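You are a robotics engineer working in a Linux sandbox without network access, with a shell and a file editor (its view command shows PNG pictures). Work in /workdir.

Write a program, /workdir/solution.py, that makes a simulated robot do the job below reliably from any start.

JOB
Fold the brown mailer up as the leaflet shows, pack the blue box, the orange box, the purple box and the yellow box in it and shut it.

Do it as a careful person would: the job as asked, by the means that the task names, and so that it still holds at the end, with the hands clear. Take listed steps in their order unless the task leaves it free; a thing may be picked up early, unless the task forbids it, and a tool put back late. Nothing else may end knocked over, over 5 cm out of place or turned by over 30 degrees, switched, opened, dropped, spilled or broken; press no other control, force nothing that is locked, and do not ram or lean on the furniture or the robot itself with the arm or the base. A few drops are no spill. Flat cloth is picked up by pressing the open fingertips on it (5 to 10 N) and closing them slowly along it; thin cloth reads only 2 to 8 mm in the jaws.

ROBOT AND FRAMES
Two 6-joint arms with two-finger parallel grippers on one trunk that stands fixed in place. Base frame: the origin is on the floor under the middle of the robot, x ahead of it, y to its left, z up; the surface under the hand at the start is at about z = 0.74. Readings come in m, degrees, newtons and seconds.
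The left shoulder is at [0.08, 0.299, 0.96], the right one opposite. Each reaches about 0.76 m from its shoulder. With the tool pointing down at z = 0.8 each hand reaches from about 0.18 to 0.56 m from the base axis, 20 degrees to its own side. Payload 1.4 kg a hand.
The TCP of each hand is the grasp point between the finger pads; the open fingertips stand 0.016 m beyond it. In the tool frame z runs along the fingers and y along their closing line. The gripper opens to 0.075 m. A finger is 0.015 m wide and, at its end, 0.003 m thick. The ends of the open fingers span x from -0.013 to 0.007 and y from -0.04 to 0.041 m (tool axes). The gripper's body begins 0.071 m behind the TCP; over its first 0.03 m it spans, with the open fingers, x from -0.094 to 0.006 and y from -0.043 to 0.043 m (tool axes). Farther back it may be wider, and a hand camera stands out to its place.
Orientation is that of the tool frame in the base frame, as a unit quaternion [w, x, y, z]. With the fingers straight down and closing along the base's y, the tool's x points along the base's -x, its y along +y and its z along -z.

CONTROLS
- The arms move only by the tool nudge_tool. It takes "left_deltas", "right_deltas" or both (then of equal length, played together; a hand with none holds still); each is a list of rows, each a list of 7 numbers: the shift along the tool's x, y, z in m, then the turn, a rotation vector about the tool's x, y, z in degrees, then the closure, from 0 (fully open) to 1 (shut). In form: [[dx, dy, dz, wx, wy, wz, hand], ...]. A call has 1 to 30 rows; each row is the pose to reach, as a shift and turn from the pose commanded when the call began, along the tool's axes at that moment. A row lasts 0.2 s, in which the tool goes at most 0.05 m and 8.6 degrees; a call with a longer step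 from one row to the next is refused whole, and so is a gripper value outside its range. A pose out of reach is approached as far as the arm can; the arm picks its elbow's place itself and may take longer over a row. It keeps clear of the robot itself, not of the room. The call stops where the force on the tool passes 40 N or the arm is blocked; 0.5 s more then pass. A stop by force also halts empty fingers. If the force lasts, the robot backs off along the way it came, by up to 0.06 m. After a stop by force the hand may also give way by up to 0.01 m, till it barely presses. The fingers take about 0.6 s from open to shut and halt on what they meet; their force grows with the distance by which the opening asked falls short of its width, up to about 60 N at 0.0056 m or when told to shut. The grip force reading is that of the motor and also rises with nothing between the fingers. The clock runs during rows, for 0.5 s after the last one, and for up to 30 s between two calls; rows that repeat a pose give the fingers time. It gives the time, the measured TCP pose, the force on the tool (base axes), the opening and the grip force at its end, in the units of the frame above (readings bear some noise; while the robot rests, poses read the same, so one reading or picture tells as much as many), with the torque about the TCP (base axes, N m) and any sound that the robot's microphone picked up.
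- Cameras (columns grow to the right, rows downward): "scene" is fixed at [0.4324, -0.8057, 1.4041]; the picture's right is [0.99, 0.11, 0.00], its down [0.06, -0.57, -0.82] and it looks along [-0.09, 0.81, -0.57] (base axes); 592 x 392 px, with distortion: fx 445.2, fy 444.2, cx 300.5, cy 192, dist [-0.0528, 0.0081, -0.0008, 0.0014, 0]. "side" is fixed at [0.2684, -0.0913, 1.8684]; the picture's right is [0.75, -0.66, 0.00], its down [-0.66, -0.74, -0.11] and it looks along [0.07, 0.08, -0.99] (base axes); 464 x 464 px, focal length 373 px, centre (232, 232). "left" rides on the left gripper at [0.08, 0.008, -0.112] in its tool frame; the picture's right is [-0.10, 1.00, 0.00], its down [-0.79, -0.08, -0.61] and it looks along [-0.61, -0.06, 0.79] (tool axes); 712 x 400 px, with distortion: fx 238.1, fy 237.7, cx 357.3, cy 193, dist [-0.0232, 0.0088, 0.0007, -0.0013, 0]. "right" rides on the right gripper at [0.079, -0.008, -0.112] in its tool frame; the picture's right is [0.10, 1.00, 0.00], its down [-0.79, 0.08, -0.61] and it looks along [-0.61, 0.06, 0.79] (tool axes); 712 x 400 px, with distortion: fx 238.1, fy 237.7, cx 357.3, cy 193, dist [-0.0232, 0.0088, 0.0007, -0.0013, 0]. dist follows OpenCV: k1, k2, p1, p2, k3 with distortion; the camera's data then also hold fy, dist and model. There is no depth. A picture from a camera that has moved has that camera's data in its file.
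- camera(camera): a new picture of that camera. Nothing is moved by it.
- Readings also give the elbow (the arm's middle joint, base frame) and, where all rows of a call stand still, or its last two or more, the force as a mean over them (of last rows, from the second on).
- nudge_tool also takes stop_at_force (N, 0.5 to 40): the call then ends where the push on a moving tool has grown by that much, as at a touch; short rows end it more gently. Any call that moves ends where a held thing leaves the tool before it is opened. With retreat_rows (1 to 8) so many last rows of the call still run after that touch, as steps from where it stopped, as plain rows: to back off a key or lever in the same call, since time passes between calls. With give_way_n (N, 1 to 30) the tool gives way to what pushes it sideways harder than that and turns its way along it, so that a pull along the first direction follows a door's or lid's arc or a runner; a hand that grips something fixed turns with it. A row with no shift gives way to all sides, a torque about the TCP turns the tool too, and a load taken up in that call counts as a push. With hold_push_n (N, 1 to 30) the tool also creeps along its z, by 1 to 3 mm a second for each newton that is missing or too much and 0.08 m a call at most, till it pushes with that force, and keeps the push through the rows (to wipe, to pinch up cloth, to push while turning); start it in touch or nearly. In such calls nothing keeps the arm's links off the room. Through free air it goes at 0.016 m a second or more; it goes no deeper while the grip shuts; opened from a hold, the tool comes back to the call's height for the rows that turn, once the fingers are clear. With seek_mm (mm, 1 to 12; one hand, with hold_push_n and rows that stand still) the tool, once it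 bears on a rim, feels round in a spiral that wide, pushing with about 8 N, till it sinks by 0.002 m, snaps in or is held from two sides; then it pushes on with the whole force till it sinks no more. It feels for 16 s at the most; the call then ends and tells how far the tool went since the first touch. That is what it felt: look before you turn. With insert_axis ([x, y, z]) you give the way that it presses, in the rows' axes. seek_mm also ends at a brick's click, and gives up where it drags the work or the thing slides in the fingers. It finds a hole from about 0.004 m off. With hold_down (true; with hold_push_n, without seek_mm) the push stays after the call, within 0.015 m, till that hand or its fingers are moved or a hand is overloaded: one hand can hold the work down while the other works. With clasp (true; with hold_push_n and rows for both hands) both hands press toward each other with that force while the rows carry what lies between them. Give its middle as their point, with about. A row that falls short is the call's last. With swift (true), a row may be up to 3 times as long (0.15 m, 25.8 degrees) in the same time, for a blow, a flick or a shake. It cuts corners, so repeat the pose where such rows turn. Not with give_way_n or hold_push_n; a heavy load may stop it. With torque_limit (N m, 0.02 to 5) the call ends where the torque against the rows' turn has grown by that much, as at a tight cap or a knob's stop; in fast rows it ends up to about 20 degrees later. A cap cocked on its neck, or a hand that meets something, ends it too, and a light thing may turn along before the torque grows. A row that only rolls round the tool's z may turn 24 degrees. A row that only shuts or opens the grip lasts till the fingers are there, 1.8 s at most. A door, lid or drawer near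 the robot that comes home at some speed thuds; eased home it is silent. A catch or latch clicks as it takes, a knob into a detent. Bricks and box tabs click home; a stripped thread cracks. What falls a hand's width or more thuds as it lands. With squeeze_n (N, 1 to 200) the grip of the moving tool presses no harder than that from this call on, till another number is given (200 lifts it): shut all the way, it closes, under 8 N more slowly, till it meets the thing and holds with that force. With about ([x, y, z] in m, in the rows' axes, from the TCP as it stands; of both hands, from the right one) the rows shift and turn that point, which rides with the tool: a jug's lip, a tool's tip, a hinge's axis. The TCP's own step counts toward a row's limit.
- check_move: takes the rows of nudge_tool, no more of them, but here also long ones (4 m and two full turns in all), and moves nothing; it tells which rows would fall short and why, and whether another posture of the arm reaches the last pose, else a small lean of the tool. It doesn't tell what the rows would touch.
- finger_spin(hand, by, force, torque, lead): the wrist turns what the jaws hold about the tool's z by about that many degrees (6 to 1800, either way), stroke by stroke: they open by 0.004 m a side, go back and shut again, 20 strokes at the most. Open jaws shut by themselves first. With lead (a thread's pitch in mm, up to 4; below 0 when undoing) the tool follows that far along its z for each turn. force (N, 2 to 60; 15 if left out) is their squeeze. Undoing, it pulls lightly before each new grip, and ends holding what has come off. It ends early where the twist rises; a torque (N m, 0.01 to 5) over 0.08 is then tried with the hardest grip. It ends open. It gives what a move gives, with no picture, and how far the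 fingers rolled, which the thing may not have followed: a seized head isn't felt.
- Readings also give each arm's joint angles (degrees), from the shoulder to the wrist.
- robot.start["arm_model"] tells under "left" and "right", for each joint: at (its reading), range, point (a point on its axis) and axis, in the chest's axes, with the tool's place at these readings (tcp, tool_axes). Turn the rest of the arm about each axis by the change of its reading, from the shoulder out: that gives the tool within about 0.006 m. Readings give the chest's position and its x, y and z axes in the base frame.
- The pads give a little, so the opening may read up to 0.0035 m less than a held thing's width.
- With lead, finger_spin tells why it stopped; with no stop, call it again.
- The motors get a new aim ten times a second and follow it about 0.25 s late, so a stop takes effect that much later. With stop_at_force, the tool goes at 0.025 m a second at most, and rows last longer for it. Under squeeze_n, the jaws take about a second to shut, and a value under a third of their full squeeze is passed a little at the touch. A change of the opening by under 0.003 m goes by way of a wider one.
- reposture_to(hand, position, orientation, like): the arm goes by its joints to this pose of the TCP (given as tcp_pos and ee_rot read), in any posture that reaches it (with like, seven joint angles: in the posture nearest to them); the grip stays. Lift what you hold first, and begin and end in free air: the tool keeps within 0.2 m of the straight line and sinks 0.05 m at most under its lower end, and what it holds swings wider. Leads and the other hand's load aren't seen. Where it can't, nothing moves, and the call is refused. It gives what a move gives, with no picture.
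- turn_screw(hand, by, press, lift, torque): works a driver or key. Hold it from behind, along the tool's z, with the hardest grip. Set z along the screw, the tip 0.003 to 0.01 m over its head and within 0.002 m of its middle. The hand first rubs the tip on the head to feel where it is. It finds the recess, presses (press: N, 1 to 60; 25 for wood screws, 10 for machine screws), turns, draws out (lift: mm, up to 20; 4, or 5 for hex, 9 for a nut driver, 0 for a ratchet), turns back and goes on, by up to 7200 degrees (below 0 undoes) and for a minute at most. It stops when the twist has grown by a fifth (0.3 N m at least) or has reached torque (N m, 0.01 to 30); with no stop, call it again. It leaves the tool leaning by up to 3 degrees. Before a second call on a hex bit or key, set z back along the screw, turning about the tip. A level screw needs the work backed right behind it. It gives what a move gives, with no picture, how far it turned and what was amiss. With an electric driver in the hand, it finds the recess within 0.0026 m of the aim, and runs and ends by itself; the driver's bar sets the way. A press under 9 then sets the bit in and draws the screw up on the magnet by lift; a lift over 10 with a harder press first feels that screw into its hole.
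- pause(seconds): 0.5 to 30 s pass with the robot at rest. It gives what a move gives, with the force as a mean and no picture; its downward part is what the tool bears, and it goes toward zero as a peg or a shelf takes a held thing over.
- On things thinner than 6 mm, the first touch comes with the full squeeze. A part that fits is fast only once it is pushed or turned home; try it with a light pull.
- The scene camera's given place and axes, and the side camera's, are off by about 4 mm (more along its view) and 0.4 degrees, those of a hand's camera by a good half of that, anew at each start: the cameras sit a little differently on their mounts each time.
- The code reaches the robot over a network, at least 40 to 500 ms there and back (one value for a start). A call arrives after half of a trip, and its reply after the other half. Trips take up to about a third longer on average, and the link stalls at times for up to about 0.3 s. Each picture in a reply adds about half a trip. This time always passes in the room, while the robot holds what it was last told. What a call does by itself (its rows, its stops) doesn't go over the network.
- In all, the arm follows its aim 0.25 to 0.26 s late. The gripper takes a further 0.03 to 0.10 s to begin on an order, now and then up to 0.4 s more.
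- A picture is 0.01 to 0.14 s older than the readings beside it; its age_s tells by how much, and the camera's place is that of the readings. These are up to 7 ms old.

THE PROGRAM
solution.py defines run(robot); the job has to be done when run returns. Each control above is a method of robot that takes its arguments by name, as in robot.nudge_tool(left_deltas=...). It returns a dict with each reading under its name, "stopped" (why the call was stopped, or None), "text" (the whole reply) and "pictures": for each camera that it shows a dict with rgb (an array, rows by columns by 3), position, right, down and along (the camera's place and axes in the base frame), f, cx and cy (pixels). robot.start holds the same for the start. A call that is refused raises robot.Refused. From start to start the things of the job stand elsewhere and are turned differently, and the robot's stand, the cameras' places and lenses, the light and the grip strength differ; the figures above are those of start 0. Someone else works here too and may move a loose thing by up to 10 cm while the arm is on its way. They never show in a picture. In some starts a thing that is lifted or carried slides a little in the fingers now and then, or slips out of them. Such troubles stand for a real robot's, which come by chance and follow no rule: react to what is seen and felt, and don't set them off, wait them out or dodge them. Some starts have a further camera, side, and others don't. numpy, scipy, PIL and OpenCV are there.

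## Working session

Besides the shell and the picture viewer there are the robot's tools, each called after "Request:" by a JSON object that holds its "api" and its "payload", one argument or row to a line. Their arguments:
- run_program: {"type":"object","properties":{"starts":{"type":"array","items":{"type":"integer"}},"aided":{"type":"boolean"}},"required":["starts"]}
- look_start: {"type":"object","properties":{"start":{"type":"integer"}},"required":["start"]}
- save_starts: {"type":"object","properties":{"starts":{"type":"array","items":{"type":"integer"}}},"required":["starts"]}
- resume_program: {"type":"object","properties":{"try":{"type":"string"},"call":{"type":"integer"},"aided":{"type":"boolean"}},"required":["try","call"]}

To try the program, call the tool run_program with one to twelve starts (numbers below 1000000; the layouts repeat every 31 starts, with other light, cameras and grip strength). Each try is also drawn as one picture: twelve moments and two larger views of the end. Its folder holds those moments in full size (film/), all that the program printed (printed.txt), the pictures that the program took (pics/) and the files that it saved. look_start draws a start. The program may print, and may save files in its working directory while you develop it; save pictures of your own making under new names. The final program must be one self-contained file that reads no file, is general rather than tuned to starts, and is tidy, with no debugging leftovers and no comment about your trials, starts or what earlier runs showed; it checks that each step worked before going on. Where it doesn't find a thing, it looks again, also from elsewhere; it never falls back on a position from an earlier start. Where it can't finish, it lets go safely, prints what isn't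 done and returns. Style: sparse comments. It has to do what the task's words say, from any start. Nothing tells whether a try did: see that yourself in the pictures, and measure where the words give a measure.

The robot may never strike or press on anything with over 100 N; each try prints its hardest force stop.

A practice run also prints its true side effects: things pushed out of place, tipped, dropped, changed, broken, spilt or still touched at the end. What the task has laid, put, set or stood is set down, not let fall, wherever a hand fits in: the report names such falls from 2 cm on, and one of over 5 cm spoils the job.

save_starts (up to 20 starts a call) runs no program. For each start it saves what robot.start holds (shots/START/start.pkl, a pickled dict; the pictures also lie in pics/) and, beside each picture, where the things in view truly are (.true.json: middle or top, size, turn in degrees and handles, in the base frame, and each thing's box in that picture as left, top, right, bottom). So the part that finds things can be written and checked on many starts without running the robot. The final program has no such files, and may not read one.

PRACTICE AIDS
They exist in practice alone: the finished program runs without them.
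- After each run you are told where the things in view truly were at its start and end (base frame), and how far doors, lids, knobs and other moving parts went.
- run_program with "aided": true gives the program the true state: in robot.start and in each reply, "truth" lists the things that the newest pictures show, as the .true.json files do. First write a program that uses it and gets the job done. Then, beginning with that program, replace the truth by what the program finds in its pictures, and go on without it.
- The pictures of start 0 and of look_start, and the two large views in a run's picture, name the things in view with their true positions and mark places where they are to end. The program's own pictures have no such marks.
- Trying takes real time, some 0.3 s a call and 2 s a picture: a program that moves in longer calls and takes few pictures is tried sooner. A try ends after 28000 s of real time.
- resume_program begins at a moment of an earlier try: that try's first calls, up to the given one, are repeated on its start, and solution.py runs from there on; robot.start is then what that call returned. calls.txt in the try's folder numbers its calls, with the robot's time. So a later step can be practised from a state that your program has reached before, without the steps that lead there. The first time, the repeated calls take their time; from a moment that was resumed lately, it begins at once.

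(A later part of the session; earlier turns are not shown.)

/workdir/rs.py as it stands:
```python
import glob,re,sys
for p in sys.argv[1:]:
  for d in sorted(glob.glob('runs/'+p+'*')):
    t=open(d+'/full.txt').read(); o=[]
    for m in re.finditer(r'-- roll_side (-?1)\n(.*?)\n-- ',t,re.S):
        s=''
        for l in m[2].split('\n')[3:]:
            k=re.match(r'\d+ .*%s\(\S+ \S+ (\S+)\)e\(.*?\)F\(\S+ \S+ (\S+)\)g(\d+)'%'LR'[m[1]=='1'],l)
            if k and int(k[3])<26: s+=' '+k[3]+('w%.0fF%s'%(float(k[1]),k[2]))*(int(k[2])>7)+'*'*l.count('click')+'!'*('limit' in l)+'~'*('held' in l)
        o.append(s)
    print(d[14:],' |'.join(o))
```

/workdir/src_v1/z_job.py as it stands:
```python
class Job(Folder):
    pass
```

```bash
cd /workdir && ./an && python3 rs.py 102
```

```text
start64 drag×1 carry×2 | [-394 243 16 ]1 [41 25 16]-1 [-30 -22 19]0 [ 56 -22 13]0
start74 drag×1 carry×3 | [-36 278 16 ]2 [375 277 16 ]-1 [-297 -185 19 ]0 [ 534 -221 13 ]-1
start75 drag×2 carry×2 | [-37 277 16 ]2 [412 235 16 ]0 [-344 -182 19 ]0 [ 518 -212 13 ]-1
start77 drag×2 carry×3 | [-379 247 16 ]2 [36 25 16]-2 [-31 -20 19]0 [ 53 -20 13]0
start78 drag×1 carry×2 | [-37 25 16]1 [374 234 16 ]-3 [-273 -195 19 ]0 [ 536 -209 13 ]0
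start79 drag×1 carry×2 | [-38 277 16 ]2 [365 286 16 ]-1 [-297 -175 19 ]1 [ 534 -201 13 ]0
start80 drag×2 carry×3 | [-395 263 16 ]1 [36 27 16]-2 [-35 -17 19]0 [ 54 -21 13]0
start81 drag×2 carry×2 | [-365 274 16 ]2 [39 31 16]-1 [-33 -16 19]0 [ 50 -16 13]0
start82 drag×2 carry×2 | [-388 237 16 ]2 [356 256 16 ]-1 [-297 -195 19 ]1 [ 524 -211 13 ]1
start83 drag×1 carry×2 | [-394 223 16 ]0 [375 297 16 ]-1 [-317 -186 19 ]0 [ 544 -201 13 ]0
      388 the right forearm leant on something, up to 5 N
start84 drag×1 carry×3 | [-358 228 16 ]2 [422 245 16 ]1 [-292 -23 19 ]0 [ 537 -201 13 ]0
      372 the left forearm leant on something, up to 4 N
      406 the right forearm leant on something, up to 4 N
start85 drag×1 carry×1 fold_front×4 |  EXC Failed('a crease does not stay folded') [('body', 1995), ('raise_walls', 1712), ('insist', 1687)]
64  14~ 11 10** 10 | 10~ 10 9 9w26F9 9w27F14 9w27F16 9w26F19 9 10 10** 10
74  10~ 10** 9 9 | 12 11 9w30F12 9w30F16 9w30F22 9w30F24 9 11 9 9w29F11 9w29F18** 9
75  11 9 9w29F12 9w29F16 9w29F17 9w28F19 9 10 9 10w27F11 10w27F16** 10 | 12 11 11w30F10 11w26F12 9w6F9** 9
77  14~ 13~ 11~ 11 9 9w26F9 9w27F15 9w27F17 9w26F20 9 11 9 9w26F12 9w26F15 9w27F18 9w25F21 9 11 9 9w26F12 9w26F15 9w26F19 9w25F21 9 10 9 9w25F10 9w24F15** 9 | 10~ 11 9 9w29F11 9w29F16 9w29F19 9w28F23** 9
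78  14~ 14 16 14~ 10~ 11 10 10w26F12 10w24F15** 10 | 14~ 15~ 11 9 9w25F11 10w24F15** 10
79  11~ 11 9 9w27F8 9w26F13 9w25F17** 9 | 14~ 13~ 14~ 11 9 9w27F11 9w26F16** 9
80  13~ 13 20 11~ 11 9 9w25F9 9w25F13** 9 | 12~ 9 9 10w28F11 10w27F16** 10
81  14~ 11~ 11 9 9w27F12 9w28F16 9w27F20 9w25F23** 9 | 14~ 10** 9 9
82  14~ 12 11 11w27F10 11w24F11 9** 9 | 14~ 12 10 9w27F10 10w25F15** 10
83  13~ 10** 10 10 | 12 11 11w29F9 9** 9
84  11 9 9w27F9 9w27F13 10w26F17** 9 | 14~ 11~ 13~ 14~ 12 10 10w28F12 9w27F19 9w28F20 9w27F24 9 10 10 10w26F11 10w25F15** 10
85 
```

```bash
cd /workdir && ls && wc -l src/*.py && cat fl all an | head -60
```

```text
agr.py
all
an
ang.py
blk.py
build.py
drift.py
dry.py
ed.py
ev.py
exp
final_v1.py
fit0.py
fit1.py
fit2.py
fit3.py
fit4.py
fl
fm
full.txt
geo.py
inside.py
jumps.py
lg
lib.py
mont.py
p.py
pics
rect.py
replay.py
rp
rs.py
runs
sh.py
shots
slides.py
solution.py
src
src_v1
src_v2
start0
t1.py
t10.py
t11.py
t12.py
t13.py
t14.py
t15.py
t16.py
t17.py
t18.py
t19.py
t2.py
t20.py
t21.py
t22.py
t23.py
t24.py
t3.py
t4.py
t5.py
t6.py
t7.py
t8.py
t9.py
t_loc.py
t_top.py
v
   58 src/a_head.py
   61 src/b_chain.py
   49 src/base0.py
  107 src/c_model.py
  433 src/d_vision.py
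  111 src/dev.py
  233 src/e_rig.py
  383 src/f_fold.py
  255 src/g_carry.py
   29 src/kin0.py
  295 src/z_job.py
 2014 total
#!/bin/bash
# fl run from to
d=$(ls -d runs/${1}* | tail -1); awk -v a=$2 -v b=$3 '$1+0>=a && $1+0<=b' $d/full.txt | cut -c1-${4:-170}
#!/bin/bash
p=${3:+runs/$3}; p=${p:-$(ls -d runs/* | tail -1 | cut -c1-8)}; for d in ${p}*; do echo "### $d"; grep -v '^   pic\|^[0-9]* [LR](\|^== mark' $d/dev.txt | sed -z 's/ *\n  |/ |/g' | tail -${1:-100} | cut -c1-${2:-170}; done; date +%T
#!/usr/bin/env python3
import sys,glob,re,collections
p=sys.argv[1] if len(sys.argv)>1 else sorted(glob.glob('runs/*'))[-1][5:8]
usual=dict(raise_inner=2,break_walls=1,lift_lid=1,fold_back=1,fold_front=1,tuck_ears=2,square_walls=1,raise_outer=2,roll_side=2,fold_wing=2,fold_flap=1,lower_in=4,lower_lid=1,tuck_flap=1,press_lid=1,seat_lid=1,survey=1,press_side=2)
for d in sorted(glob.glob('runs/'+p+'*')):
    L=[l for l in open(d+'/dev.txt') if not l.startswith('   pic')]
    c=collections.Counter(l.split()[1] for l in L if re.match(r'\d+ [a-z]',l))
    print(d[9:],' '.join('%s×%d'%kv for kv in c.items() if usual.get(kv[0])!=kv[1]),'|',' '.join(re.sub(r'\s+',' ',l.split('lower_in')[1]).replace('None','').replace('.','').replace(' yaw ','').strip() for l in L if 'lower_in' in l and 'EXC' not in l),*[l.strip()[:110] for l in L if 'EXC' in l or 'let_go' in l or 'clicks' in l and 'clicks 2' not in l],sep=' ')
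    for l in open(d+'/full.txt'):
        m=re.search(r'(the \w+ \w+ leant.*|heard: (?!click).*|stopped in.{50}|\w+ hand out of reach.{100})',l)
        if m and 'held thing' not in l: print('     ',l.split()[0],m[1][:140])
```

```bash
cd /workdir && cat src/f_fold.py
```

```text
# ---------------------------------------------------------------- folding moves

class Folder(Rig):
    """The single folds. Each one bends its crease well past the angle wanted, since the card springs back."""

    def hover(self, s):
        return self.at(s, 185, -25, 110, -70, 15, 0, 50)

    def lookout(self, s):
        return self.at(s, 160, -10, 165, 0, 28, 0, OPEN)

    def facing(self, s):
        return self.at(s, 97, -45, 130, -90, 18, 6, OPEN)

    def high_view(self, s):
        return self.at(s, 155, 75, 235, 0, 25, 0, OPEN)

    def low_view(self, s):
        return self.at(s, 155, -25, 110, 0, 52, 0, OPEN)

    def inset(self):
        """How far toward the lid the hands must work for their cameras to clear the chest."""
        return np.clip((0.362 - self.belief["pose"][0]) / MM, 0, 36)

    def pin(self, s, u, v, hand, force=18, back=0):
        def at(w, share=0):
            return self.at(s, u, v, w, *hand, push=share * vec(0, -back, -force))
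        self.go(s, at(85), at(14))
        self.go(s, at(3), at(6, 0.5), step=4)
        self.go(s, at(6, 1))

    def unpin(self, s):
        goal = self.arm[s].goal
        self.go(s, goal.shifted(0 * Z), goal.shifted(0.08 * Z), step=15)

    def let_go(self):
        """Opens the hands a little and takes them up and out to the sides."""
        def way(s):
            pose = self.arm[s].pose()
            pose = pose.opened(min(OPEN, pose.gap + 12))
            u, _, w = self.local(pose.p)
            raised = pose.shifted(np.clip(100 - w, 20, 100) * MM * Z)
            return [pose, pose, raised, raised.shifted(-s * max(0, 190 - s * u) * MM * Y)]
        for _ in range(3):
            with suppress(Failed):
                return self.both(way, step=12, squeeze_n=200)

    def prise(self, s):
        """Lifts an inner wall by friction on its edge till it stays ajar, then works the fingertip under it."""
        def at(u, w, inward=0, up=0, tilt=8):
            return self.at(s, u, self.inset(), w, -90, np.interp(tilt, [30, 62], [24, 10]), tilt, 40, 1,
                           push=(-inward, 0, up))

        def touch():
            self.go(s, at(227, 12))
            self.go(s, at(226, 7), at(226, 1), at(226, 1.5, 0, -3), at(218, 1.5, 5.5, -3), step=4)
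            return self.fingertip(s)[0]
        for _ in range(5):
            edge = touch()
            self.go(s, at(edge, 4, 6), at(edge - 2, 20, 6.5, 0.5, 2), at(edge - 8, 33, 8.5, -2, -2), step=7, wait=12)
            self.go(s, at(edge - 1, 15, 4), at(edge, 11), at(226, 11), step=6)
            edge = touch()
            self.go(s, at(edge, 4, 6), at(edge - 1, 11, 5), step=5)
            self.go(s, at(edge - 2, 10, 4, 0, 26), at(edge - 5, 9, 3, 0, 44), swing=4)
            self.go(s, at(edge - 10, 8, 2, 0.5, 62), swing=4)
            self.go(s, at(198, 7, 1, 0.5, 62), step=4)
            if self.fingertip(s)[0] < edge - 8:
                return
            self.go(s, at(227, 20, 0, 0, 62))
        raise Failed("an inner wall would not come off the table")

    def raise_inner(self, s):
        """Bends an inner wall up at its outer crease, to serve as a handle."""
        def at(u, w, inward=0, up=0, tilt=55):
            return self.at(s, u, self.inset(), w, -90, 10, tilt, 32, 1, push=(-inward, 0, up))
        self.go(s, at(230, 70, tilt=10))
        self.pin(-s, -30, self.inset(), (-90, 12, 10), 18)
        self.prise(s)
        self.unpin(-s)
        self.pin(-s, -121, self.inset(), (-90, 10, 29), 12)
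        self.go(s, *[at(*point) for point in ((196, 12, 2, 3, 62), (187, 19, 2, 3, 60), (177, 26, 3, 3), (166, 29, 4, 2),
                                              (155, 28, 4.5, 1))], step=6)
        self.hold(3)
        self.go(s, at(175, 25), at(215, 20), at(230, 70, tilt=20), step=15)
        self.unpin(-s)

    def handle(self, s, lean, gap=0, w=22):
        return self.at(s, 159 + gap / 4, 0.4 * lean - 3 + self.inset() * lean / 38, w, -90, lean, gap / 3.5, gap)

    def take_handles(self, lean):
        self.both(lambda s: [self.handle(s, lean, 70), self.handle(s, lean)], wait=3)

    def rock(self, name, *stages, wait=0):
        """Tips the held blank over a crease. A stage is an angle and a shift ahead and up."""
        point, axis = self.crease(name)
        lean = -5 if name == "front" else 35
        self.both(lambda s: [self.handle(s, lean).turned(point, axis, -angle).shifted(vec(ahead, 0, up) * MM)
                             for angle, ahead, up in stages], wait=wait)

    def break_walls(self):
        """Lets the table bend the front and back walls far enough for a finger to get under them."""
        ahead = (0.465 - self.belief["pose"][0]) / MM
        self.both(lambda s: [self.handle(s, 0, 70, 80)])
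        self.take_handles(-5)
        self.rock("front", (0, 0, 15), (30, ahead / 2, 45), (35, ahead, 40), (35, ahead, 0), (55, ahead, 0),
                  (72, ahead, 0), wait=3)
        self.rock("front", (60, ahead, 30), (30, ahead / 2, 30), (0, 0, 15), (0, 0, 0))
        self.both(lambda s: [self.handle(s, -5, 70)])
        self.take_handles(35)
        self.rock("back", (30, -15, 0), (56, -30, 0), (30, -15, 0), (0, 0, 0))
        self.both(lambda s: [self.handle(s, 35, 70), self.handle(s, 25, 70, 85)])

    def pin_base(self, s, u=35):
        self.pin(s, u, -3, (-90, 27, 8, 30), 16)

    def brace(self, s):
        """Pins the floor and leans the fingers on the front wall, so that it can't tip inward."""
        self.pin(s, 50, -14, (-65, 19, 4), 16)
        self.go(s, self.at(s, 50, -14, 6, -65, 34, 4, push=(0, 0, -16)))

    def carry(self, x):
        """Lifts the mailer by its handles or finished side walls and sets it down square, x ahead of the robot."""
        def grip(s, gap=0, up=0):
            if self.belief.angle(("outer", s)) > 70:
                return self.at(s, 100, -14, 36 + up, -90, 30, 0, 0.6 * gap)
            return self.handle(s, 30 if self.belief.angle("back") > 50 else 5, gap, 22 + up)
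        self.both(lambda s: [grip(s, 70, 58)])
        self.both(lambda s: [grip(s, 70), grip(s)], wait=3)
        held = {s: arm.pose().opened(0) for s, arm in self.arm.items()}
        origin, skew = vec(*self.belief["pose"][:2], 0), self.skew()
        moved = {s: pose.turned(origin, Z, -skew).shifted(x * X - origin) for s, pose in held.items()}
        self.both(lambda s: [held[s].shifted(0.012 * Z), moved[s].shifted(0.012 * Z), moved[s]], step=6, swing=2)
        self.both(lambda s: [moved[s].opened(30)], wait=2)
        self.belief.x[:3] = x, 0, -np.pi / 2
        self.both(lambda s: [grip(s, 70), grip(s, 70, 58)])

    def skew(self):
        return wrap(np.degrees(self.belief["pose"][2]) + 90)

    def behind_lid(self, angle, u=64, force=0):
        radius = np.interp(angle, [50, 90, 135, 145], [176, 150, 70, 46])
        return self.at(-1, u, HALF_DEPTH + radius * cos(angle), 2 + radius * sin(angle), -90,
                       np.interp(angle, [15, 70], [25, 0]), np.interp(angle, [50, 125, 150], [60, 55, 28]),
                       push=(0, -force * sin(angle), force * cos(angle)))

    def lift_lid(self):
        """The right hand holds the blank down while the left one gets under the flap and sweeps the lid up."""
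        at = self.behind_lid
        self.pin(1, 45, -12, (0, 16, 0, 30), 16)
        self.go(-1, self.at(-1, 180, 100, 100, -90, 20, 45), at(12, 150), at(4, 130), at(4))
        self.go(-1, *[at(angle, force=1.5) for angle in range(12, 83, 10)], at(60), at(35), at(35, 185), step=20)
        self.unpin(1)

    def fold_back(self):
        at = self.behind_lid
        self.pin(1, 139, -20, (-90, 18, 30), 16)
        start = min(60, self.belief.angle("back") - 11)
        self.go(-1, at(start, 185), at(start))
        self.go(-1, *[at(angle, force=1.5) for angle in np.linspace(start + 6, 120, 9)], step=15)
        self.go(-1, at(135, force=3), at(145, force=8), step=10)
        self.go(-1, at(152, force=15), at(160, force=21), step=3)
        self.hold(10)
        self.go(-1, *[at(angle) for angle in range(145, 59, -10)], at(60, 185), step=15)
        self.ease_lid()
        self.unpin(1)

    def ease_lid(self, s=-1):
        """Tips the upright lid back a little, to make room for the wrists."""
        def at(u, v):
            return self.at(s, u, v, 135, -90, 25, 10)
        self.go(s, self.hover(s), at(150, -20), at(70, -10), at(70, 84), at(70, 20), self.hover(s), step=20)

    def fold_front(self):
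        """One finger sweeps the wall over; the other hooks its edge, so that the first can't slide off."""
        def at(angle, inward=0, down=0, gap=45, clear=0, up=0):
            tilt = np.interp(angle, [20, 110], [33, 0])
            v, w = -55 * cos(angle) + 12 * sin(tilt), 55 * sin(angle) - 12 * cos(tilt)
            if angle > 80 or start > 50:
                radius = np.interp(angle, [70, 80, 110, 140], [32, 37, 37, 44])
                v, w = -radius * cos(angle), radius * sin(angle)
            return self.at(-1, 62, v - HALF_DEPTH - 2 - clear, max(1, w) + 5 + up, 0, 30, -tilt, gap, -1,
                           push=(0, inward, -down))
        start = self.belief.angle("front")
        self.pin(1, 66, 8, (0, 25, -5), 25, 1.5)
        self.go(-1, at(start, clear=20, up=70), at(start, clear=20, up=8), at(start, clear=18))
        self.go(-1, at(start, 2), *[at(angle, 2 + angle / 40, -3 * cos(angle))
                                    for angle in np.linspace(start, 130, 7)[1:]], step=8)
        self.go(-1, at(134, 5, 3), at(134, 4, 3, 11), wait=4)
        self.go(-1, at(150, 5, 12, 11), at(158, 6, 18, 12), at(163, 6, 23, 13), step=3)
        self.hold(10)
        self.go(-1, at(140, gap=20), at(115, clear=4), at(95, clear=10), at(95, clear=15, up=50), step=12)
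        self.unpin(1)

    def nudge_front(self, start, end, force):
        def at(v, w=38, push=0):
            return self.at(-1, 80, v, w, 0, 38, -8, push=(0, push, 0))
        self.go(-1, at(start, 90), at(start))
        self.go(-1, at(end, push=force), at(start), step=8)
        self.go(-1, at(start, 90))

    def fold_ear(self, s, name):
        def at(angle, force=0, up=0, out=0):
            side = 1 if name == "back ear" else -1
            radius = np.interp(angle, [-80, -60, 0, 60], [47, 41, 40, 36] if side > 0 else [50, 46, 36, 36])
            hand = (-90, np.interp(angle, [10, 45, 80], [-3, 14, 42]), np.interp(angle, [-45, -10, 20, 60], [38, 31, 32, 39])) if side > 0 else (
                0, 42, np.interp(angle, [-60, 0, 40, 110], [-18, -30, -25, -7]))
            return self.at(s, 100 + radius * cos(angle) + 5 * sin(angle) + out,
                           side * (57 - radius * sin(angle) + 5 * cos(angle)),
                           np.interp(angle, [0, 90], [20 + 2 * side, 27]) + up, *hand,
                           push=(-force * sin(angle), -side * force * cos(angle), 0))
        self.go(s, at(0, 0, 65, 35), at(-80, 0, 55, 38), at(-80, 0, 36, 14), at(-80, 0, 5, 10), at(-65))
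        self.go(s, at(-45), at(-20, 0.5), *[at(angle, 1.5) for angle in range(0, 141, 20)], step=10)
        self.hold(5)
        self.go(s, at(110), at(80), at(55), at(50, 0, 60, 25), step=15)

    def square_walls(self):
        """Pushes the front and back walls upright again, till their ears stand on the floor."""
        at = self.behind_lid
        self.pin_base(1)
        self.go(-1, at(66, 185), at(66), at(80), at(98, force=1), at(80), at(68), at(68, 185), step=20)
        self.go(-1, self.hover(-1))
        self.nudge_front(-88, -60, 3)
        self.unpin(1)

    def raise_outer(self, s):
        def at(angle, gap=0, force=0, up=0):
            return self.at(s, HALF_WIDTH + 55 * cos(angle) + 1, 6, 22 + 55 * sin(angle) + up, -90, 35, -angle / 9, gap,
                           push=(-force * sin(angle), 0, force * cos(angle)))
        self.go(s, self.handle(s, 35, 70, 80), self.handle(s, 35, 70))
        self.go(s, at(0), wait=3)
        self.go(s, *[at(angle, 0, 2.5) for angle in range(14, 85, 14)], step=8)
        self.hold(3)
        self.go(s, at(65), at(45))
        self.go(s, at(45, 50), at(45, 50, up=50))

    def astride(self, s, u, w, gap=0, tilt=-3, inward=0, down=0):
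        return self.at(s, u, 6, w, -90, np.interp(tilt, [25, 49], [34, 26]), tilt, gap, 1, push=(-inward, 0, -down))

    def clicked(self):
        return self.heard.count("click") > 1

    def roll_side(self, s):
        """One finger holds the outer wall upright while the other rolls the inner wall over the ears."""
        at = partial(self.astride, s)
        self.go(s, at(210, 85, 60, 49), at(205, 38, 60, 49))
        self.go(s, at(145, 32, 60, 49, 1), at(121, 36, 58, 49, 2), at(104, 42, 52, 32, 2.5, 1),
                at(104, 28, 44, 20, 2, 3), step=8)
        if self.fingertip(s)[2] < 38:
            self.go(s, at(104, 25, 32, 0, 1, 1), at(107, 24, 28, -8, 1, 1), step=8)
            for squeeze in (10, 13, 8, 15):
                if not self.clicked():
                    self.stroke_side(s, squeeze)
        self.go(s, at(112, self.fingertip(s)[2], 28, 0), wait=2, squeeze_n=200)
        self.go(s, at(112, 85, 28, 0), step=15)

    def stroke_side(self, s, squeeze):
        """Pinches the tabs over their slots, then strokes the inner wall down in a light grip."""
        at = partial(self.astride, s)
        for _ in range(3):
            self.go(s, at(106, 25, 10.5), step=4, wait=3, squeeze_n=200)
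            if self.arm[s].gap < 13:
                break
            self.go(s, at(107, 24, self.arm[s].gap + 3, -8), wait=2)
        self.go(s, at(101, 24), wait=7, squeeze_n=squeeze)
        for down in (9, 14, 19, 24):
            if not self.clicked() and self.fingertip(s)[2] > 18:
                self.go(s, at(101, 24, down=down - 2), at(101, 24, down=down), wait=2)
        self.go(s, at(101, self.fingertip(s)[2]))

    def press_side(self, s):
        """Presses a rolled wall's inner edge, which seats its tabs fully."""
        def at(w, force=0):
            return self.at(s, 97, -12, w, 0, -4, -16, push=(0, 0, -force))
        self.go(s, at(85), at(68))
        self.go(s, at(58), at(60, 10), step=4)
        self.go(s, at(60, 22), wait=5)
        self.go(s, at(60), at(85), self.hover(s))

    def twist_wing(self, s):
        """Turns a wing in a pinch, since a push would only tip the lid."""
        point, axis = self.crease(("wing", s))

        def at(angle, gap=0, out=0):
            return self.at(s, 112 + out, HALF_DEPTH, 122 + out / 2, 0, 36, 0, gap).turned(point, axis, angle)
        self.go(s, at(0, 60, 50), at(0, 60))
        self.go(s, at(0), wait=3)
        self.go(s, *[at(angle) for angle in (22, 44, 66, 86, 66, 44)])
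        self.go(s, at(44, 40), at(44, 40, 50))

    def crimp_wing(self, s):
        """One finger rolls the wing round to the lid's inside; the other ends behind the lid and backs it."""
        def at(u, v, gap=60, inward=0, ahead=0):
            return self.at(s, u, v, 110, 0, 58, 0, gap, -1, push=(-inward, ahead, 0))
        self.go(s, at(175, 44), at(135, 46))
        self.go(s, at(122, 39, 60, 1, -1), at(110, 28, 60, 2, -1.2), at(96, 23, 60, 2.5, -0.5), at(78, 26, 60, 2.2, 0.7),
                at(66, 35, 34, 1.2, 1.2), step=8)
        self.go(s, at(66, HALF_DEPTH - 9, 11), wait=5)
        self.go(s, at(68, 33, 40), at(84, 23), at(102, 21), at(175, 20), step=15)

    def fold_wing(self, s):
        inner = 28 if self.belief.angle(("wing", -s)) > 30 else 42
        before_wing = [self.at(-s, u, -40, 90, -90, 30, 3, 30) for u in (160, inner)]
        self.go(-s, *before_wing)
        self.pin(-s, inner, -8, (-90, 30, 3, 30), 17)
        if self.belief.angle(("wing", s)) < 30:
            self.twist_wing(s)
        self.crimp_wing(s)
        self.unpin(-s)
        self.go(-s, *before_wing[::-1])

    def pin_wall(self, s):
        def at(w, down=0, u=100):
            return self.at(s, u, 0, w, -90, 15, 34, push=(0, 0, -down))
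        self.go(s, at(100, u=150), at(70))
        self.go(s, at(60), at(62, 10), step=4)
        self.go(s, at(62, 20))

    def fold_flap(self, s):
        """Holds the flap and swings the lid back under it, which also opens the way for packing."""
        hinge, axis = self.crease("lid")

        def at(angle, back, gap=0, out=0):
            upright = self.at(s, 42, HALF_DEPTH, 186 + out, 0, 30, 0, gap)
            return upright.turned(hinge + LID * MM * Z, axis, angle).turned(hinge, axis, -back)
        start = self.belief.angle("flap"), self.lid_rise() - 90
        stages = (22, 2), (45, 5), (70, 20), (95, 40), (115, 55)
        self.pin_wall(-s)
        self.go(s, self.at(s, 160, 30, 235, 0, 30, 0, 60), at(*start, 60, 48), at(*start, 60))
        self.go(s, at(*start), wait=3)
        self.go(s, *[at(*stage) for stage in stages if stage > start], at(132, 62), step=10)
        self.hold(5)
        self.go(s, at(100, 45), at(70, 30), step=10)
        self.go(s, at(70, 30, 40), at(70, 30, 40, 45))
        self.unpin(-s)

    def on_lid(self, s, rise, tilt, gap, force=0, radius=85, clear=2):
        """The rear fingertip on the lid's outside, the other one ahead of it over the flap."""
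        return self.at(s, 15, HALF_DEPTH - radius * cos(rise) + clear * sin(rise),
                       HEIGHT + 1.5 + radius * sin(rise) + clear * cos(rise), 0, 20, -tilt, gap, 1,
                       push=(0, -force * sin(rise), -force * cos(rise)))

    def on_flap(self, s, rise, bend, tilt, force=0, radius=30, clear=2):
        """The front fingertip on the flap's outside, pushing toward the lid's hinge."""
        v = LID * cos(rise) + radius * cos(rise - bend) - clear * sin(rise - bend)
        w = LID * sin(rise) + radius * sin(rise - bend) + clear * cos(rise - bend)
        return self.at(s, 15, HALF_DEPTH - v, HEIGHT + 1.5 + w, 0, 20, -tilt, 39, -1,
                       push=force * unit([0, v, -w]) - min(force, 1.5) * Z)

    def lower_lid(self, s):
        def at(rise, force=0, radius=88, clear=2):
            return self.on_lid(s, rise, np.interp(rise, [55, 116], [0, 18]), OPEN, force, radius, clear)
        rise = self.lid_rise()
        self.go(s, self.at(s, 160, 30, 220, 0, 25, 0, OPEN), at(rise, clear=35).shifted(0.07 * Z), at(rise, 0, 95, 35))
        self.go(s, at(100, 0, 90, 16), at(85, 1, 90, 8), *[at(rise, 1.5) for rise in (70, 55, 40, 25)], step=10)
        self.go(s, at(40), at(55), at(65), at(65).shifted(0.04 * Z), step=12)

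    def lid_rise(self):
        return 180 - self.belief.angle("back") - self.belief.angle("lid")

    def tuck_flap(self, s):
        """Bends the flap in past the front wall, then holds it there while the other finger brings the lid down."""
        def at(v, w, tilt, inward, down):
            return self.at(s, 15, v, w, 0, 20, -tilt, 39, -1, push=(0, inward, -down))

        def bend(rise, more, *hand):
            return self.on_flap(s, 34 + rise * (start - 34), more + np.clip(self.belief.angle("flap"), 55, 80), *hand)
        start = np.clip(self.lid_rise(), 34, 70)
        self.go(s, bend(1.3, 0, 0).shifted(0.03 * Z), bend(1.3, 0, 0))
        self.go(s, bend(0.8, 0, 0), bend(0.4, 2, 6, 1), bend(0.15, 15, 12, 2), step=4, swing=3)
        self.track(s, at(-43, 88, 22, 2.6, 2), at(-45, 78, 30, 2.2, 3), at(-47, 71, 30, 2, 3.5), at(-49, 65, 30, 1.8, 4),
                   at(-53, 65, 16, 1.5, 5), step=4, swing=3)

    def press_lid(self, s):
        self.go(s, *[self.on_lid(s, rise, tilt, 55, force, 78) for rise, tilt, force in (
            (18, 28, 2), (16, 0, 2), (10, 0, 4), (4, 0, 5), (2, 0, 7), (13, 0, 0))], step=5, swing=4)

    def seat_lid(self, s):
        def at(rise, force=0):
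            return self.on_lid(s, rise, 0, 55, force, 97)
        self.go(s, at(14), step=8)
        self.go(s, at(6, 3), at(0, 6), at(0, 9), step=3)
        self.hold(8)
        self.go(s, at(0), at(0).shifted(0.07 * Z), step=10)
```

```bash
cd /workdir && cat src/z_job.py src/e_rig.py
```

```text
# ---------------------------------------------------------------- the job

CALIBRATION = [(0.37, 0.13, 0.12, -80, 0, 10), (0.41, 0.11, 0.08, 0, 25), (0.42, 0.11, 0.08, 45, 18, -18),
               (0.39, 0.09, 0.06, -80, 10, 42), (0.41, 0.13, 0.07, -45, 30)]


class Job(Packer):
    def __init__(self, robot):
        super().__init__(robot)
        self.leaflet = self.station = None

    def find_blank(self, views):
        self.belief.reset(self.belief.part["pose"], locate_blank(views), [0.012, 0.012, 0.06])
        return self.belief.absorb(views)

    def follow_blank(self, views):
        """Fits the flat blank where it was; finds it anew if it has been moved."""
        x, P = self.belief.x.copy(), self.belief.P.copy()
        if self.belief.absorb(views) < 0.45:
            self.belief.x, self.belief.P = x, P
            self.find_blank(views + self.views(*[name for name in self.fixed if name not in [v.name for v in views]]))

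    def balance_colours(self, views):
        """Takes each camera's colour cast from how it shows the card."""
        shape = Shape(locate_blank(views), self.belief["angles"])
        for name in {view.name for view in views}:
            own = [view for view in views if view.name == name]
            rgb = np.concatenate([cv2.blur(view.rgb, (5, 5))[view.silhouette(shape) > 0] for view in own])
            if len(rgb):
                card = np.median(rgb[warmth(rgb) > np.percentile(warmth(rgb), 85) - 0.04], 0)
                self.balance[name] = np.clip(CARD_COLOUR * card.mean() / card, 0.7, 1.4)
            for view in own:
                view.rgb *= self.balance[name]

    def survey(self):
        """Finds everything; the blank's outline, seen from many postures, also calibrates arms and cameras."""
        pairs, gaps = [], []
        self.anchor()
        for stand in SURVEY:
            self.both(lambda s: [above(s, *stand)])
            pairs.append(self.views(-1, 1, *([] if pairs else self.fixed)))
            gaps.append([arm.gap for arm in self.arm.values()])
        for i in (0, 1):
            self.belief.see_fingers([views[i] for views in pairs], [gap[i] for gap in gaps])
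        wide, close = sum(pairs, []), []
        self.balance_colours(wide)
        self.find_blank(pairs[0])
        for views in pairs[1:]:
            self.follow_blank(views)
        for stand in CALIBRATION:
            self.both(lambda s: [above(s, *stand, gap=0)])
            close += self.views(-1, 1)
            self.follow_blank(close[-2:])
        for view in wide + close:
            self.belief.seat(view)
        self.leaflet = find_leaflet([view for view in wide + close if view.name in HANDS])
        for name in self.spot(BOXES, wide):
            self.search(name)

    def make_room(self):
        for name in sorted(BOXES, key=lambda name: -abs(self.boxes[name][1])):
            for _ in range(5):
                if abs(self.boxes[name][1]) > 0.42 and 0.3 < self.boxes[name][0] < 0.51:
                    break
                self.both(lambda s: [self.aside(s)])
                self.attempt(lambda: self.park(self.pick(name), name))
            else:
                raise Failed(f"the {name} box could not be set aside")

    def square_blank(self):
        """Slides the blank in front of the robot, lid away, short of the leaflet."""
        far = min(self.leaflet[abs(self.leaflet[:, 1]) < 0.09, 0], default=1)
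        goal = vec(np.clip(far - 0.275, 0.32, 0.392) + MIDDLE[1], 0, 0)
        nearest = min(0.3, 0.04 + self.belief.shape().place(EDGE_OWNER, EDGE_POINT)[:, 0].min())
        pairs, pair, left_before = list(NOOK_PAIRS), None, np.inf
        for _ in range(14):
            self.both(lambda s: [above(s, 0.37, 0.2, 0.15, -75, 5)])
            self.anchor()
            self.find_blank(self.views(-1, 1, *self.fixed))
            shift, twist = (goal - self.belief.shape().place(0, MIDDLE)) * [1, 1, 0], -self.skew()
            if abs(shift[0]) < 0.007 and abs(shift[1]) < 0.015 and abs(twist) < 3:
                return
            left = np.linalg.norm(shift) / MM + 2.5 * abs(twist)
            if left > max(0.6 * left_before, left_before - 35):
                pairs.sort(key=lambda other: other == pair)
            left_before = left
            if abs(twist) > 45:
                shift[0] += min(0, far - 0.25 - goal[0])
                twist -= 20 * np.sign(twist)
            tries = (self.cage(pairs, a * shift, b * twist, nearest) for b in np.linspace(1, 0, 11) for a in (1, 0.5))
            pair, ways = next(filter(None, tries), (None, None))
            if not ways:
                break
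            self.attempt(self.drag, ways)
        raise Failed("the blank would not slide into place")

    def fit(self, views, *creases):
        """Fits the mailer to pictures; these creases are measured anew. Gives the share of its outline that agrees.

        With its back wall half up, the blank may rest on its floor or, tilted, on its lid."""
        belief, fits = self.belief, []
        silhouette = Silhouette(views, belief)
        belief.loosen(8, 3)
        x, P, back = belief.x, belief.P, belief.angle("back")
        for moved in (False, True):
            for tilt in (0, back) if 5 < back < 60 else (0,):
                belief.x, belief.P = x.copy(), P.copy()
                belief.expect("base", tilt, 3 if tilt else 0.01)
                if moved:
                    silhouette.relocate()
                for i, name in enumerate(creases):
                    silhouette.gauge(name, creases[i + 1:])
                fits.append((belief.absorb(views), belief.x, belief.P))
            agreement, belief.x, belief.P = max(fits, key=lambda fit: fit[0])
            if agreement > 0.7:
                break
        return agreement

    def observe(self, *creases, stand=None):
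        """Looks at the mailer from nearby, and from high above if it isn't found there."""
        for _ in range(3):
            with suppress(Failed):
                views = []
                for place in (self.lookout, stand or self.hover):
                    self.both(lambda s: [self.hover(s), place(s)])
                    views += self.views(-1, 1)
                    self.anchor()
                self.both(lambda s: [self.hover(s)])
                if self.fit(views, *creases) > 0.4:
                    return
            self.let_go()
            self.both(lambda s: [above(s, *SURVEY[0])])
            self.fit(self.views(-1, 1, *self.fixed), *creases)
        raise Failed("the mailer is not to be seen as it should be")

    def expect(self, spread, angles):
        for name, angle in angles.items():
            self.belief.expect(name, angle, spread)

    def attempt(self, move, *arguments):
        try:
            move(*arguments)
        except Failed:
            self.let_go()

    def insist(self, creases, fold, *arguments, stand=None):
        """Repeats a fold till the pictures show it. Each crease has its usual and its least angle."""
        for _ in range(4):
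            self.keep_station()
            self.attempt(fold, *arguments)
            self.expect(5, {name: usual for name, (usual, _) in creases.items()})
            self.observe(*[name for name, (_, least) in creases.items() if least], stand=stand)
            if all(self.belief.angle(name) > least for name, (_, least) in creases.items() if least):
                return
        raise Failed("a crease does not stay folded")

    def keep_station(self):
        """Carries the mailer to where the next fold needs it. A station is a distance ahead and its tolerance."""
        for _ in range(3 if self.station else 0):
            x, y, _ = self.belief["pose"]
            if abs(x - self.station[0]) > self.station[1] or abs(y) > 0.025 or abs(self.skew()) > 4.5:
                self.attempt(self.carry, self.station[0])
                self.observe()

    def make_handles(self):
        for s in (1, -1):
            self.expect(3, {("inner", s): 3})
            self.insist({("top", s): (49, 35)}, self.raise_inner, s)

    def raise_walls(self):
        self.station = self.belief["pose"][0], 0.02
        self.expect(4, {("top", 1): 56, ("top", -1): 56, ("inner", 1): 6, ("inner", -1): 6})
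        self.insist({"front": (33, 12), "back": (14, 7)}, self.break_walls)
        self.insist({"back": (31, 24)}, self.lift_lid)
        self.station = 0.395, 0.015
        self.insist({"back": (82, 72), ("back ear", 1): (-44, -90), ("back ear", -1): (-44, -90), "lid": (0, None),
                     ("top", 1): (50, None)}, self.fold_back)
        self.expect(4, {("top", 1): 55})
        self.station = 0.418, 0.008
        self.insist({"front": (96, 88), ("front ear", 1): (-44, -90), ("front ear", -1): (-44, -90)}, self.fold_front)

    def tuck_ears(self, s):
        self.brace(-s)
        for name in ("back ear", "front ear"):
            if self.belief.angle((name, s)) < 70:
                self.fold_ear(s, name)
        self.unpin(-s)

    def fold_ears(self):
        self.station = 0.402, 0.008
        for s in (1, -1):
            self.insist({("front ear", s): (86, 70), ("back ear", s): (86, 70), "front": (84, None), "back": (85, None)},
                        self.tuck_ears, s)
        self.insist({"front": (92, 80), "back": (92, 80)}, self.square_walls)

    def close_side(self, s):
        self.pin_base(-s, 50)
        if self.belief.angle(("outer", s)) < 30:
            self.raise_outer(s)
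        self.roll_side(s)
        self.unpin(-s)

    def lock_side(self, s):
        self.heard = ""
        for _ in range(3):
            self.insist({("outer", s): (90, 80), ("top", s): (82, None), ("inner", s): (98, None),
                         "front": (91, None), "back": (90, None)}, self.close_side, s)
            self.attempt(self.press_side, s)
            if self.clicked():
                return self.expect(1, {(name, s): 90 for name in ("outer", "top", "inner", "front ear", "back ear")})
        raise Failed(f"the tabs of the {SIDE_NAME[s]} wall do not click home")

    def roll_sides(self):
        self.station = 0.402, 0.016
        for s in (-1, 1):
            self.lock_side(s)

    def fold_lid(self):
        for s in (-1, 1):
            self.insist({("wing", s): (89, 81), "lid": (0, None)}, self.fold_wing, s, stand=self.facing)
        self.insist({"back": (84, None), "lid": (-20, -90), "flap": (68, 50)}, self.fold_flap, -1, stand=self.high_view)

    def stow(self, name):
        s = self.pick(name)
        held = self.taken[s]
        lean = -np.degrees(np.arcsin(held.R[2, 0]))
        if not suits_packing(s, held.R) or self.arm[s].gap > BOXES[name][0][1] + 8:
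            return self.park(s, name)
        middle = (box_centre(name, self.boxes[name]) - held.p) @ held.R
        self.go(s, held.shifted(0.045 * Z), self.at(s, 230, -15, self.local(held.p)[2] + 45, 0, lean), step=18)
        self.check_grip(s, name)
        self.fit(self.views(-s, *self.fixed))
        self.go(-s, self.aside(-s))
        self.lower_in(s, name, middle * [1, 0, 1], lean)

    def packed(self, name):
        s = np.sign(SLOTS[name][0])
        self.go(s, self.facing(s))
        view, = self.views(s)
        self.go(s, self.hover(s))
        return pixels_inside(view, name, self.belief.shape()) > 200

    def pack(self):
        for name in SLOTS:
            for _ in range(5):
                self.keep_station()
                self.attempt(self.stow, name)
                self.both(lambda s: [self.hover(s)], squeeze_n=200)
                if self.packed(name):
                    del self.boxes[name]
                    break
            else:
                raise Failed(f"the {name} box would not go in")
        self.observe(stand=self.facing)

    def close_lid(self):
        if self.lid_rise() < 12:
            self.go(-1, self.on_lid(-1, 30, 0, 55))
            return self.seat_lid(-1)
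        self.pin_wall(1)
        if self.lid_rise() > 70:
            self.lower_lid(-1)
            self.expect(3, {"back": 90, "lid": 30})
        self.tuck_flap(-1)
        self.press_lid(-1)
        self.seat_lid(-1)
        self.unpin(1)

    def shut(self):
        self.keep_station()
        self.station = None
        self.insist({"back": (90, None), "lid": (90, 85), "flap": (89, -90)}, self.close_lid, stand=self.low_view)

    def withdraw(self):
        with suppress(Failed):
            self.both(lambda s: [above(s, 0.36, 0.28, 0.2)], squeeze_n=200)


def run(robot):
    job = Job(robot)
    steps = [("finding the things", job.survey), ("clearing the space for folding", job.make_room),
             ("laying the blank square", job.square_blank), ("lifting the blank's ends", job.make_handles),
             ("raising the front and back walls", job.raise_walls), ("folding the ears in", job.fold_ears),
             ("rolling and locking the side walls", job.roll_sides), ("folding the lid's wings and flap", job.fold_lid),
             ("packing the boxes", job.pack), ("shutting the lid", job.shut)]
    try:
        while steps:
            steps[0][1]()
            steps.pop(0)
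    except (Failed, robot.Refused) as trouble:
        print(f"Stopped: {trouble}. Not done: {'; '.join(name for name, _ in steps)}.")
        job.let_go()
    job.withdraw()
# ---------------------------------------------------------------- moving

OPEN = 75.0
SIDE_NAME = {-1: "left", 1: "right"}


class Pose:
    """Place of the fingertips' middle, the tool's axes, the opening in mm and the push that the tool exerts."""

    def __init__(self, p, R, gap=0.0, push=np.zeros(6)):
        self.p, self.R, self.gap, self.push = p, R, gap, push

    def toward(self, other, share):
        return Pose(self.p + share * (other.p - self.p), self.R @ expm(share * logm(self.R.T @ other.R)),
                    self.gap + share * (other.gap - self.gap), self.push + share * (other.push - self.push))

    def shifted(self, by):
        return Pose(self.p + by, self.R, self.gap)

    def turned(self, point, axis, degrees):
        R = turn(axis, degrees)
        return Pose(point + R @ (self.p - point), R @ self.R, self.gap)

    def opened(self, gap):
        return Pose(self.p, self.R, gap)


def attitude(camera, lean=0.0, tilt=0.0):
    """Fingers down, the camera at a bearing; the hand leans toward it and tilts to the left of it."""
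    return turn(Z, camera) @ turn(X, -tilt) @ turn(Y, lean) @ np.diag([1.0, -1, -1])


def above(s, x, y, height, camera=-90.0, lean=0.0, tilt=0.0, gap=OPEN):
    """A pose over the table, written for the right side and mirrored by s; y counts outward."""
    return Pose(vec(x, -s * y, TABLE + height), attitude(s * (camera - 90), lean, s * tilt), gap)


class Arm:
    def __init__(self, name, belief, reply):
        self.name, self.belief, self.chain = name, belief, belief.chains[name]
        self.read(reply)
        self.adopt()

    def read(self, reply):
        self.q = np.radians(reply[self.name + "_joint angles"])[self.chain.used]
        self.gap = reply[self.name + "_finger_gap"] / MM
        self.force = vec(reply[self.name + "_contact_force"])

    def adopt(self):
        """Takes the present pose as the commanded one."""
        self.aim, self.sent, self.way = self.q, self.q, np.zeros(6)
        self.goal, self.unsure = self.pose(), True

    def slack(self):
        return np.clip((self.sent - self.q) / DRAG * 1.5, -1, 1)

    def pose(self):
        lag = self.sent - self.q
        flex = SAG * STIFFNESS * (lag - np.clip(lag, -DRAG, DRAG))
        q = self.q + self.belief.joint_error(self.name, self.q) - PLAY * self.slack() - flex
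        p, R = self.chain.fk(q)[:2]
        return Pose(p + self.belief.offset(self.name, R), R, self.gap)

    def solve(self, pose, seed):
        error = self.belief.joint_error(self.name, seed)
        low, high = self.chain.low + np.radians([2, 2, 28, 2, 2, 2]), self.chain.high - np.radians([2, 2, 6, 2, 2, 2])
        q, miss = self.chain.ik(pose.p - self.belief.offset(self.name, pose.R), pose.R, seed + error,
                                low + error, high + error)
        return q - error, miss

    def compliance(self):
        p, _, axes, points = self.chain.fk(self.aim)
        J = cross(axes, p - points)
        return J.T * (1 / STIFFNESS + SAG) @ J

    def lead(self, push):
        """Joint offsets that make the push, short of the lag at which the arm counts as blocked."""
        if not push.any():
            return 0
        lag = np.linalg.norm(self.compliance() @ push[:3]) / MM
        return self.chain.yielding(self.aim, push) / max(1, lag / (42 + 3.2 * np.linalg.norm(push[:3])))

    def rows_between(self, a, b, step, swing):
        give = self.compliance() @ (b.push - a.push)[:3]
        return (max(np.linalg.norm(b.p - a.p) / MM / step, np.degrees(np.linalg.norm(logm(a.R.T @ b.R))) / swing)
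                + np.linalg.norm(give) / 0.012)

    def rows(self, poses):
        """Rows for nudge_tool that lead each joint by as much as friction and push hold it back."""
        p0, R0 = p, R = self.chain.fk(self.sent)[:2]
        rows, self.miss = [], 0
        for pose in poses:
            q, miss = self.solve(pose, self.aim)
            self.miss = max(self.miss, miss)
            self.way = np.clip(self.way + (q - self.aim) / np.radians(0.2), -1, 1)
            self.aim, self.goal = q, pose
            wanted = q + (DRAG + PLAY) * self.way + self.lead(pose.push)
            p1, R1 = self.chain.fk(wanted)[:2]
            length = max(np.linalg.norm(p1 - p) / 0.046, np.linalg.norm(logm(R.T @ R1)) / 0.145, 1)
            self.sent = self.sent + (wanted - self.sent) / length
            p, R = self.chain.fk(self.sent)[:2]
            row = np.r_[R0.T @ (p - R @ TIP - p0 + R0 @ TIP), np.degrees(logm(R0.T @ R)),
                        np.clip(1 - pose.gap / OPEN, 0, 1)]
            rows.append([float(value) for value in row])
        return rows


class Rig:
    """The two arms and the cameras. Side -1 is the left, +1 the right."""

    def __init__(self, robot):
        self.robot = robot
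        start = robot.start
        self.belief = Belief({hand: Chain(start["arm_model"][hand], vec(start["chest position"]),
                                          start["chest axes"]) for hand in HANDS})
        self.arm = {s: Arm(name, self.belief, start) for s, name in SIDE_NAME.items()}
        self.fixed = [name for name in ("scene", "side") if name in start["pictures"]]
        self.balance = dict.fromkeys(CAMERAS, 1)
        self.heard = ""

    def call(self, control, **arguments):
        reply = control(**arguments)
        self.heard += reply["text"]
        return reply

    def hold(self, seconds):
        reply = self.call(self.robot.pause, seconds=seconds)
        for arm in self.arm.values():
            arm.read(reply)

    def view(self, camera):
        """A new picture from a fixed camera, or from the hand of that side."""
        name, arm = SIDE_NAME.get(camera, camera), self.arm.get(camera)
        picture = self.call(self.robot.camera, camera=name)["pictures"][name]
        view = View(name, picture, arm.q, arm.slack()) if arm else View(name, picture)
        view.rgb *= self.balance[name]
        self.belief.seat(view)
        return view

    def views(self, *cameras):
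        """Pictures, taken once the arms have stopped swinging."""
        self.hold(0.6)
        return [self.view(camera) for camera in cameras]

    def plan(self, ways, step, swing):
        paths = {s: [self.arm[s].goal] for s in ways}
        for i in range(max(map(len, ways.values()))):
            legs = {s: (paths[s][-1], way[min(i, len(way) - 1)]) for s, way in ways.items()}
            count = int(max(self.arm[s].rows_between(*legs[s], step, swing) for s in legs)) + 1
            for s, (a, b) in legs.items():
                paths[s] += [a.toward(b, (k + 1) / count) for k in range(count)]
        for s, path in paths.items():
            q = self.arm[s].aim
            for pose in path:
                q, miss = self.arm[s].solve(pose, q)
                if miss > 0.025:
                    raise Failed("a pose was out of reach")
        return {s: path[1:] for s, path in paths.items()}

    def move(self, ways, step=30.0, swing=6.0, wait=0, **options):
        """Leads the hands together through their poses, by up to step mm and swing degrees a row.

        Card that snaps over in the fingers or jolts a pinning hand stops the call; the move then goes on."""
        paths = {s: path + path[-1:] * wait for s, path in self.plan(ways, step, swing).items()}
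        harmless = ["left the tool"] + [arm.name + " hand" for s, arm in self.arm.items()
                                        if s not in ways and arm.goal.push.any()]
        jolts = 0
        while any(paths.values()):
            rows = {SIDE_NAME[s] + "_deltas": self.arm[s].rows(path[:30]) for s, path in paths.items()}
            reply = self.call(self.robot.nudge_tool, **rows, **options)
            for arm in self.arm.values():
                arm.read(reply)
            if not (reply["stopped"] or "as far as the arm can" in reply["text"]):
                paths = {s: path[30:] for s, path in paths.items()}
                continue
            jolt = re.search(rf"stopped in row (\d+).*({'|'.join(harmless)})", reply["text"])
            row = int(jolt[1]) - 1 if jolt else 0
            rest = {s: paths[s][row:] if s in paths else [arm.goal] for s, arm in self.arm.items()}
            for arm in self.arm.values():
                arm.adopt()
            jolts += 1
            if not jolt or jolts > 4:
                raise Failed(reply["stopped"] or "a pose was out of reach")
            paths = self.plan(rest, step, swing)

    def anchor(self):
        """A stop leaves the commanded poses known only roughly; in free air this sets them anew."""
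        for arm in self.arm.values():
            if arm.unsure:
                p, R = arm.chain.fk(arm.sent)[:2]
                arm.read(self.robot.reposture_to(
                    hand=arm.name, position=(p - R @ TIP).tolist(),
                    orientation=np.roll(Rotation.from_matrix(R).as_quat(), 1).tolist(),
                    like=np.degrees(np.insert(arm.sent, 2, 0)).tolist()))
                arm.unsure = False

    def go(self, s, *poses, **options):
        self.move({s: poses}, **options)

    def track(self, s, *poses, **options):
        """Goes through poses against a resistance, aiming beyond each by what the last one fell short."""
        lead = 0 * X
        for pose in poses:
            self.go(s, Pose(pose.p + lead, pose.R, pose.gap, pose.push), **options)
            lead = np.clip(lead + 0.7 * (pose.p - self.arm[s].pose().p), -0.012, 0.012)

    def both(self, way, **options):
        self.move({s: way(s) for s in self.arm}, **options)

    def at(self, s, u, v, w, camera, lean=0.0, tilt=0.0, gap=0.0, finger=0, push=(0, 0, 0)):
        """A pose in the mailer's frame (mm, degrees), written for the right side and mirrored by s.

        With finger 1 the point is the tip of the finger that a positive tilt lowers, with -1 the other's."""
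        x, y, yaw = self.belief["pose"]
        frame = expm(Z * yaw)
        R = frame @ attitude(90 + s * (camera - 90), lean, s * tilt)
        lever, force = -R[:, 1] * s * finger * gap / 2 * MM, frame @ (vec(push) * [s, 1, 1])
        return Pose(vec(x, y, TABLE) + frame @ vec(s * u, v, w) * MM - lever, R, gap,
                    np.r_[force, cross(lever, force)])

    def crease(self, name):
        shape, i = self.belief.shape(), INDEX[name]
        return shape.place(i, PIVOT[i]), shape.direct(i, AXIS[i])

    def local(self, p):
        x, y, yaw = self.belief["pose"]
        return expm(Z * yaw).T @ (p - vec(x, y, TABLE)) / MM

    def fingertip(self, s, finger=1):
        pose = self.arm[s].pose()
        return self.local(pose.p - s * finger * pose.R[:, 1] * pose.gap / 2 * MM) * [s, 1, 1]
```

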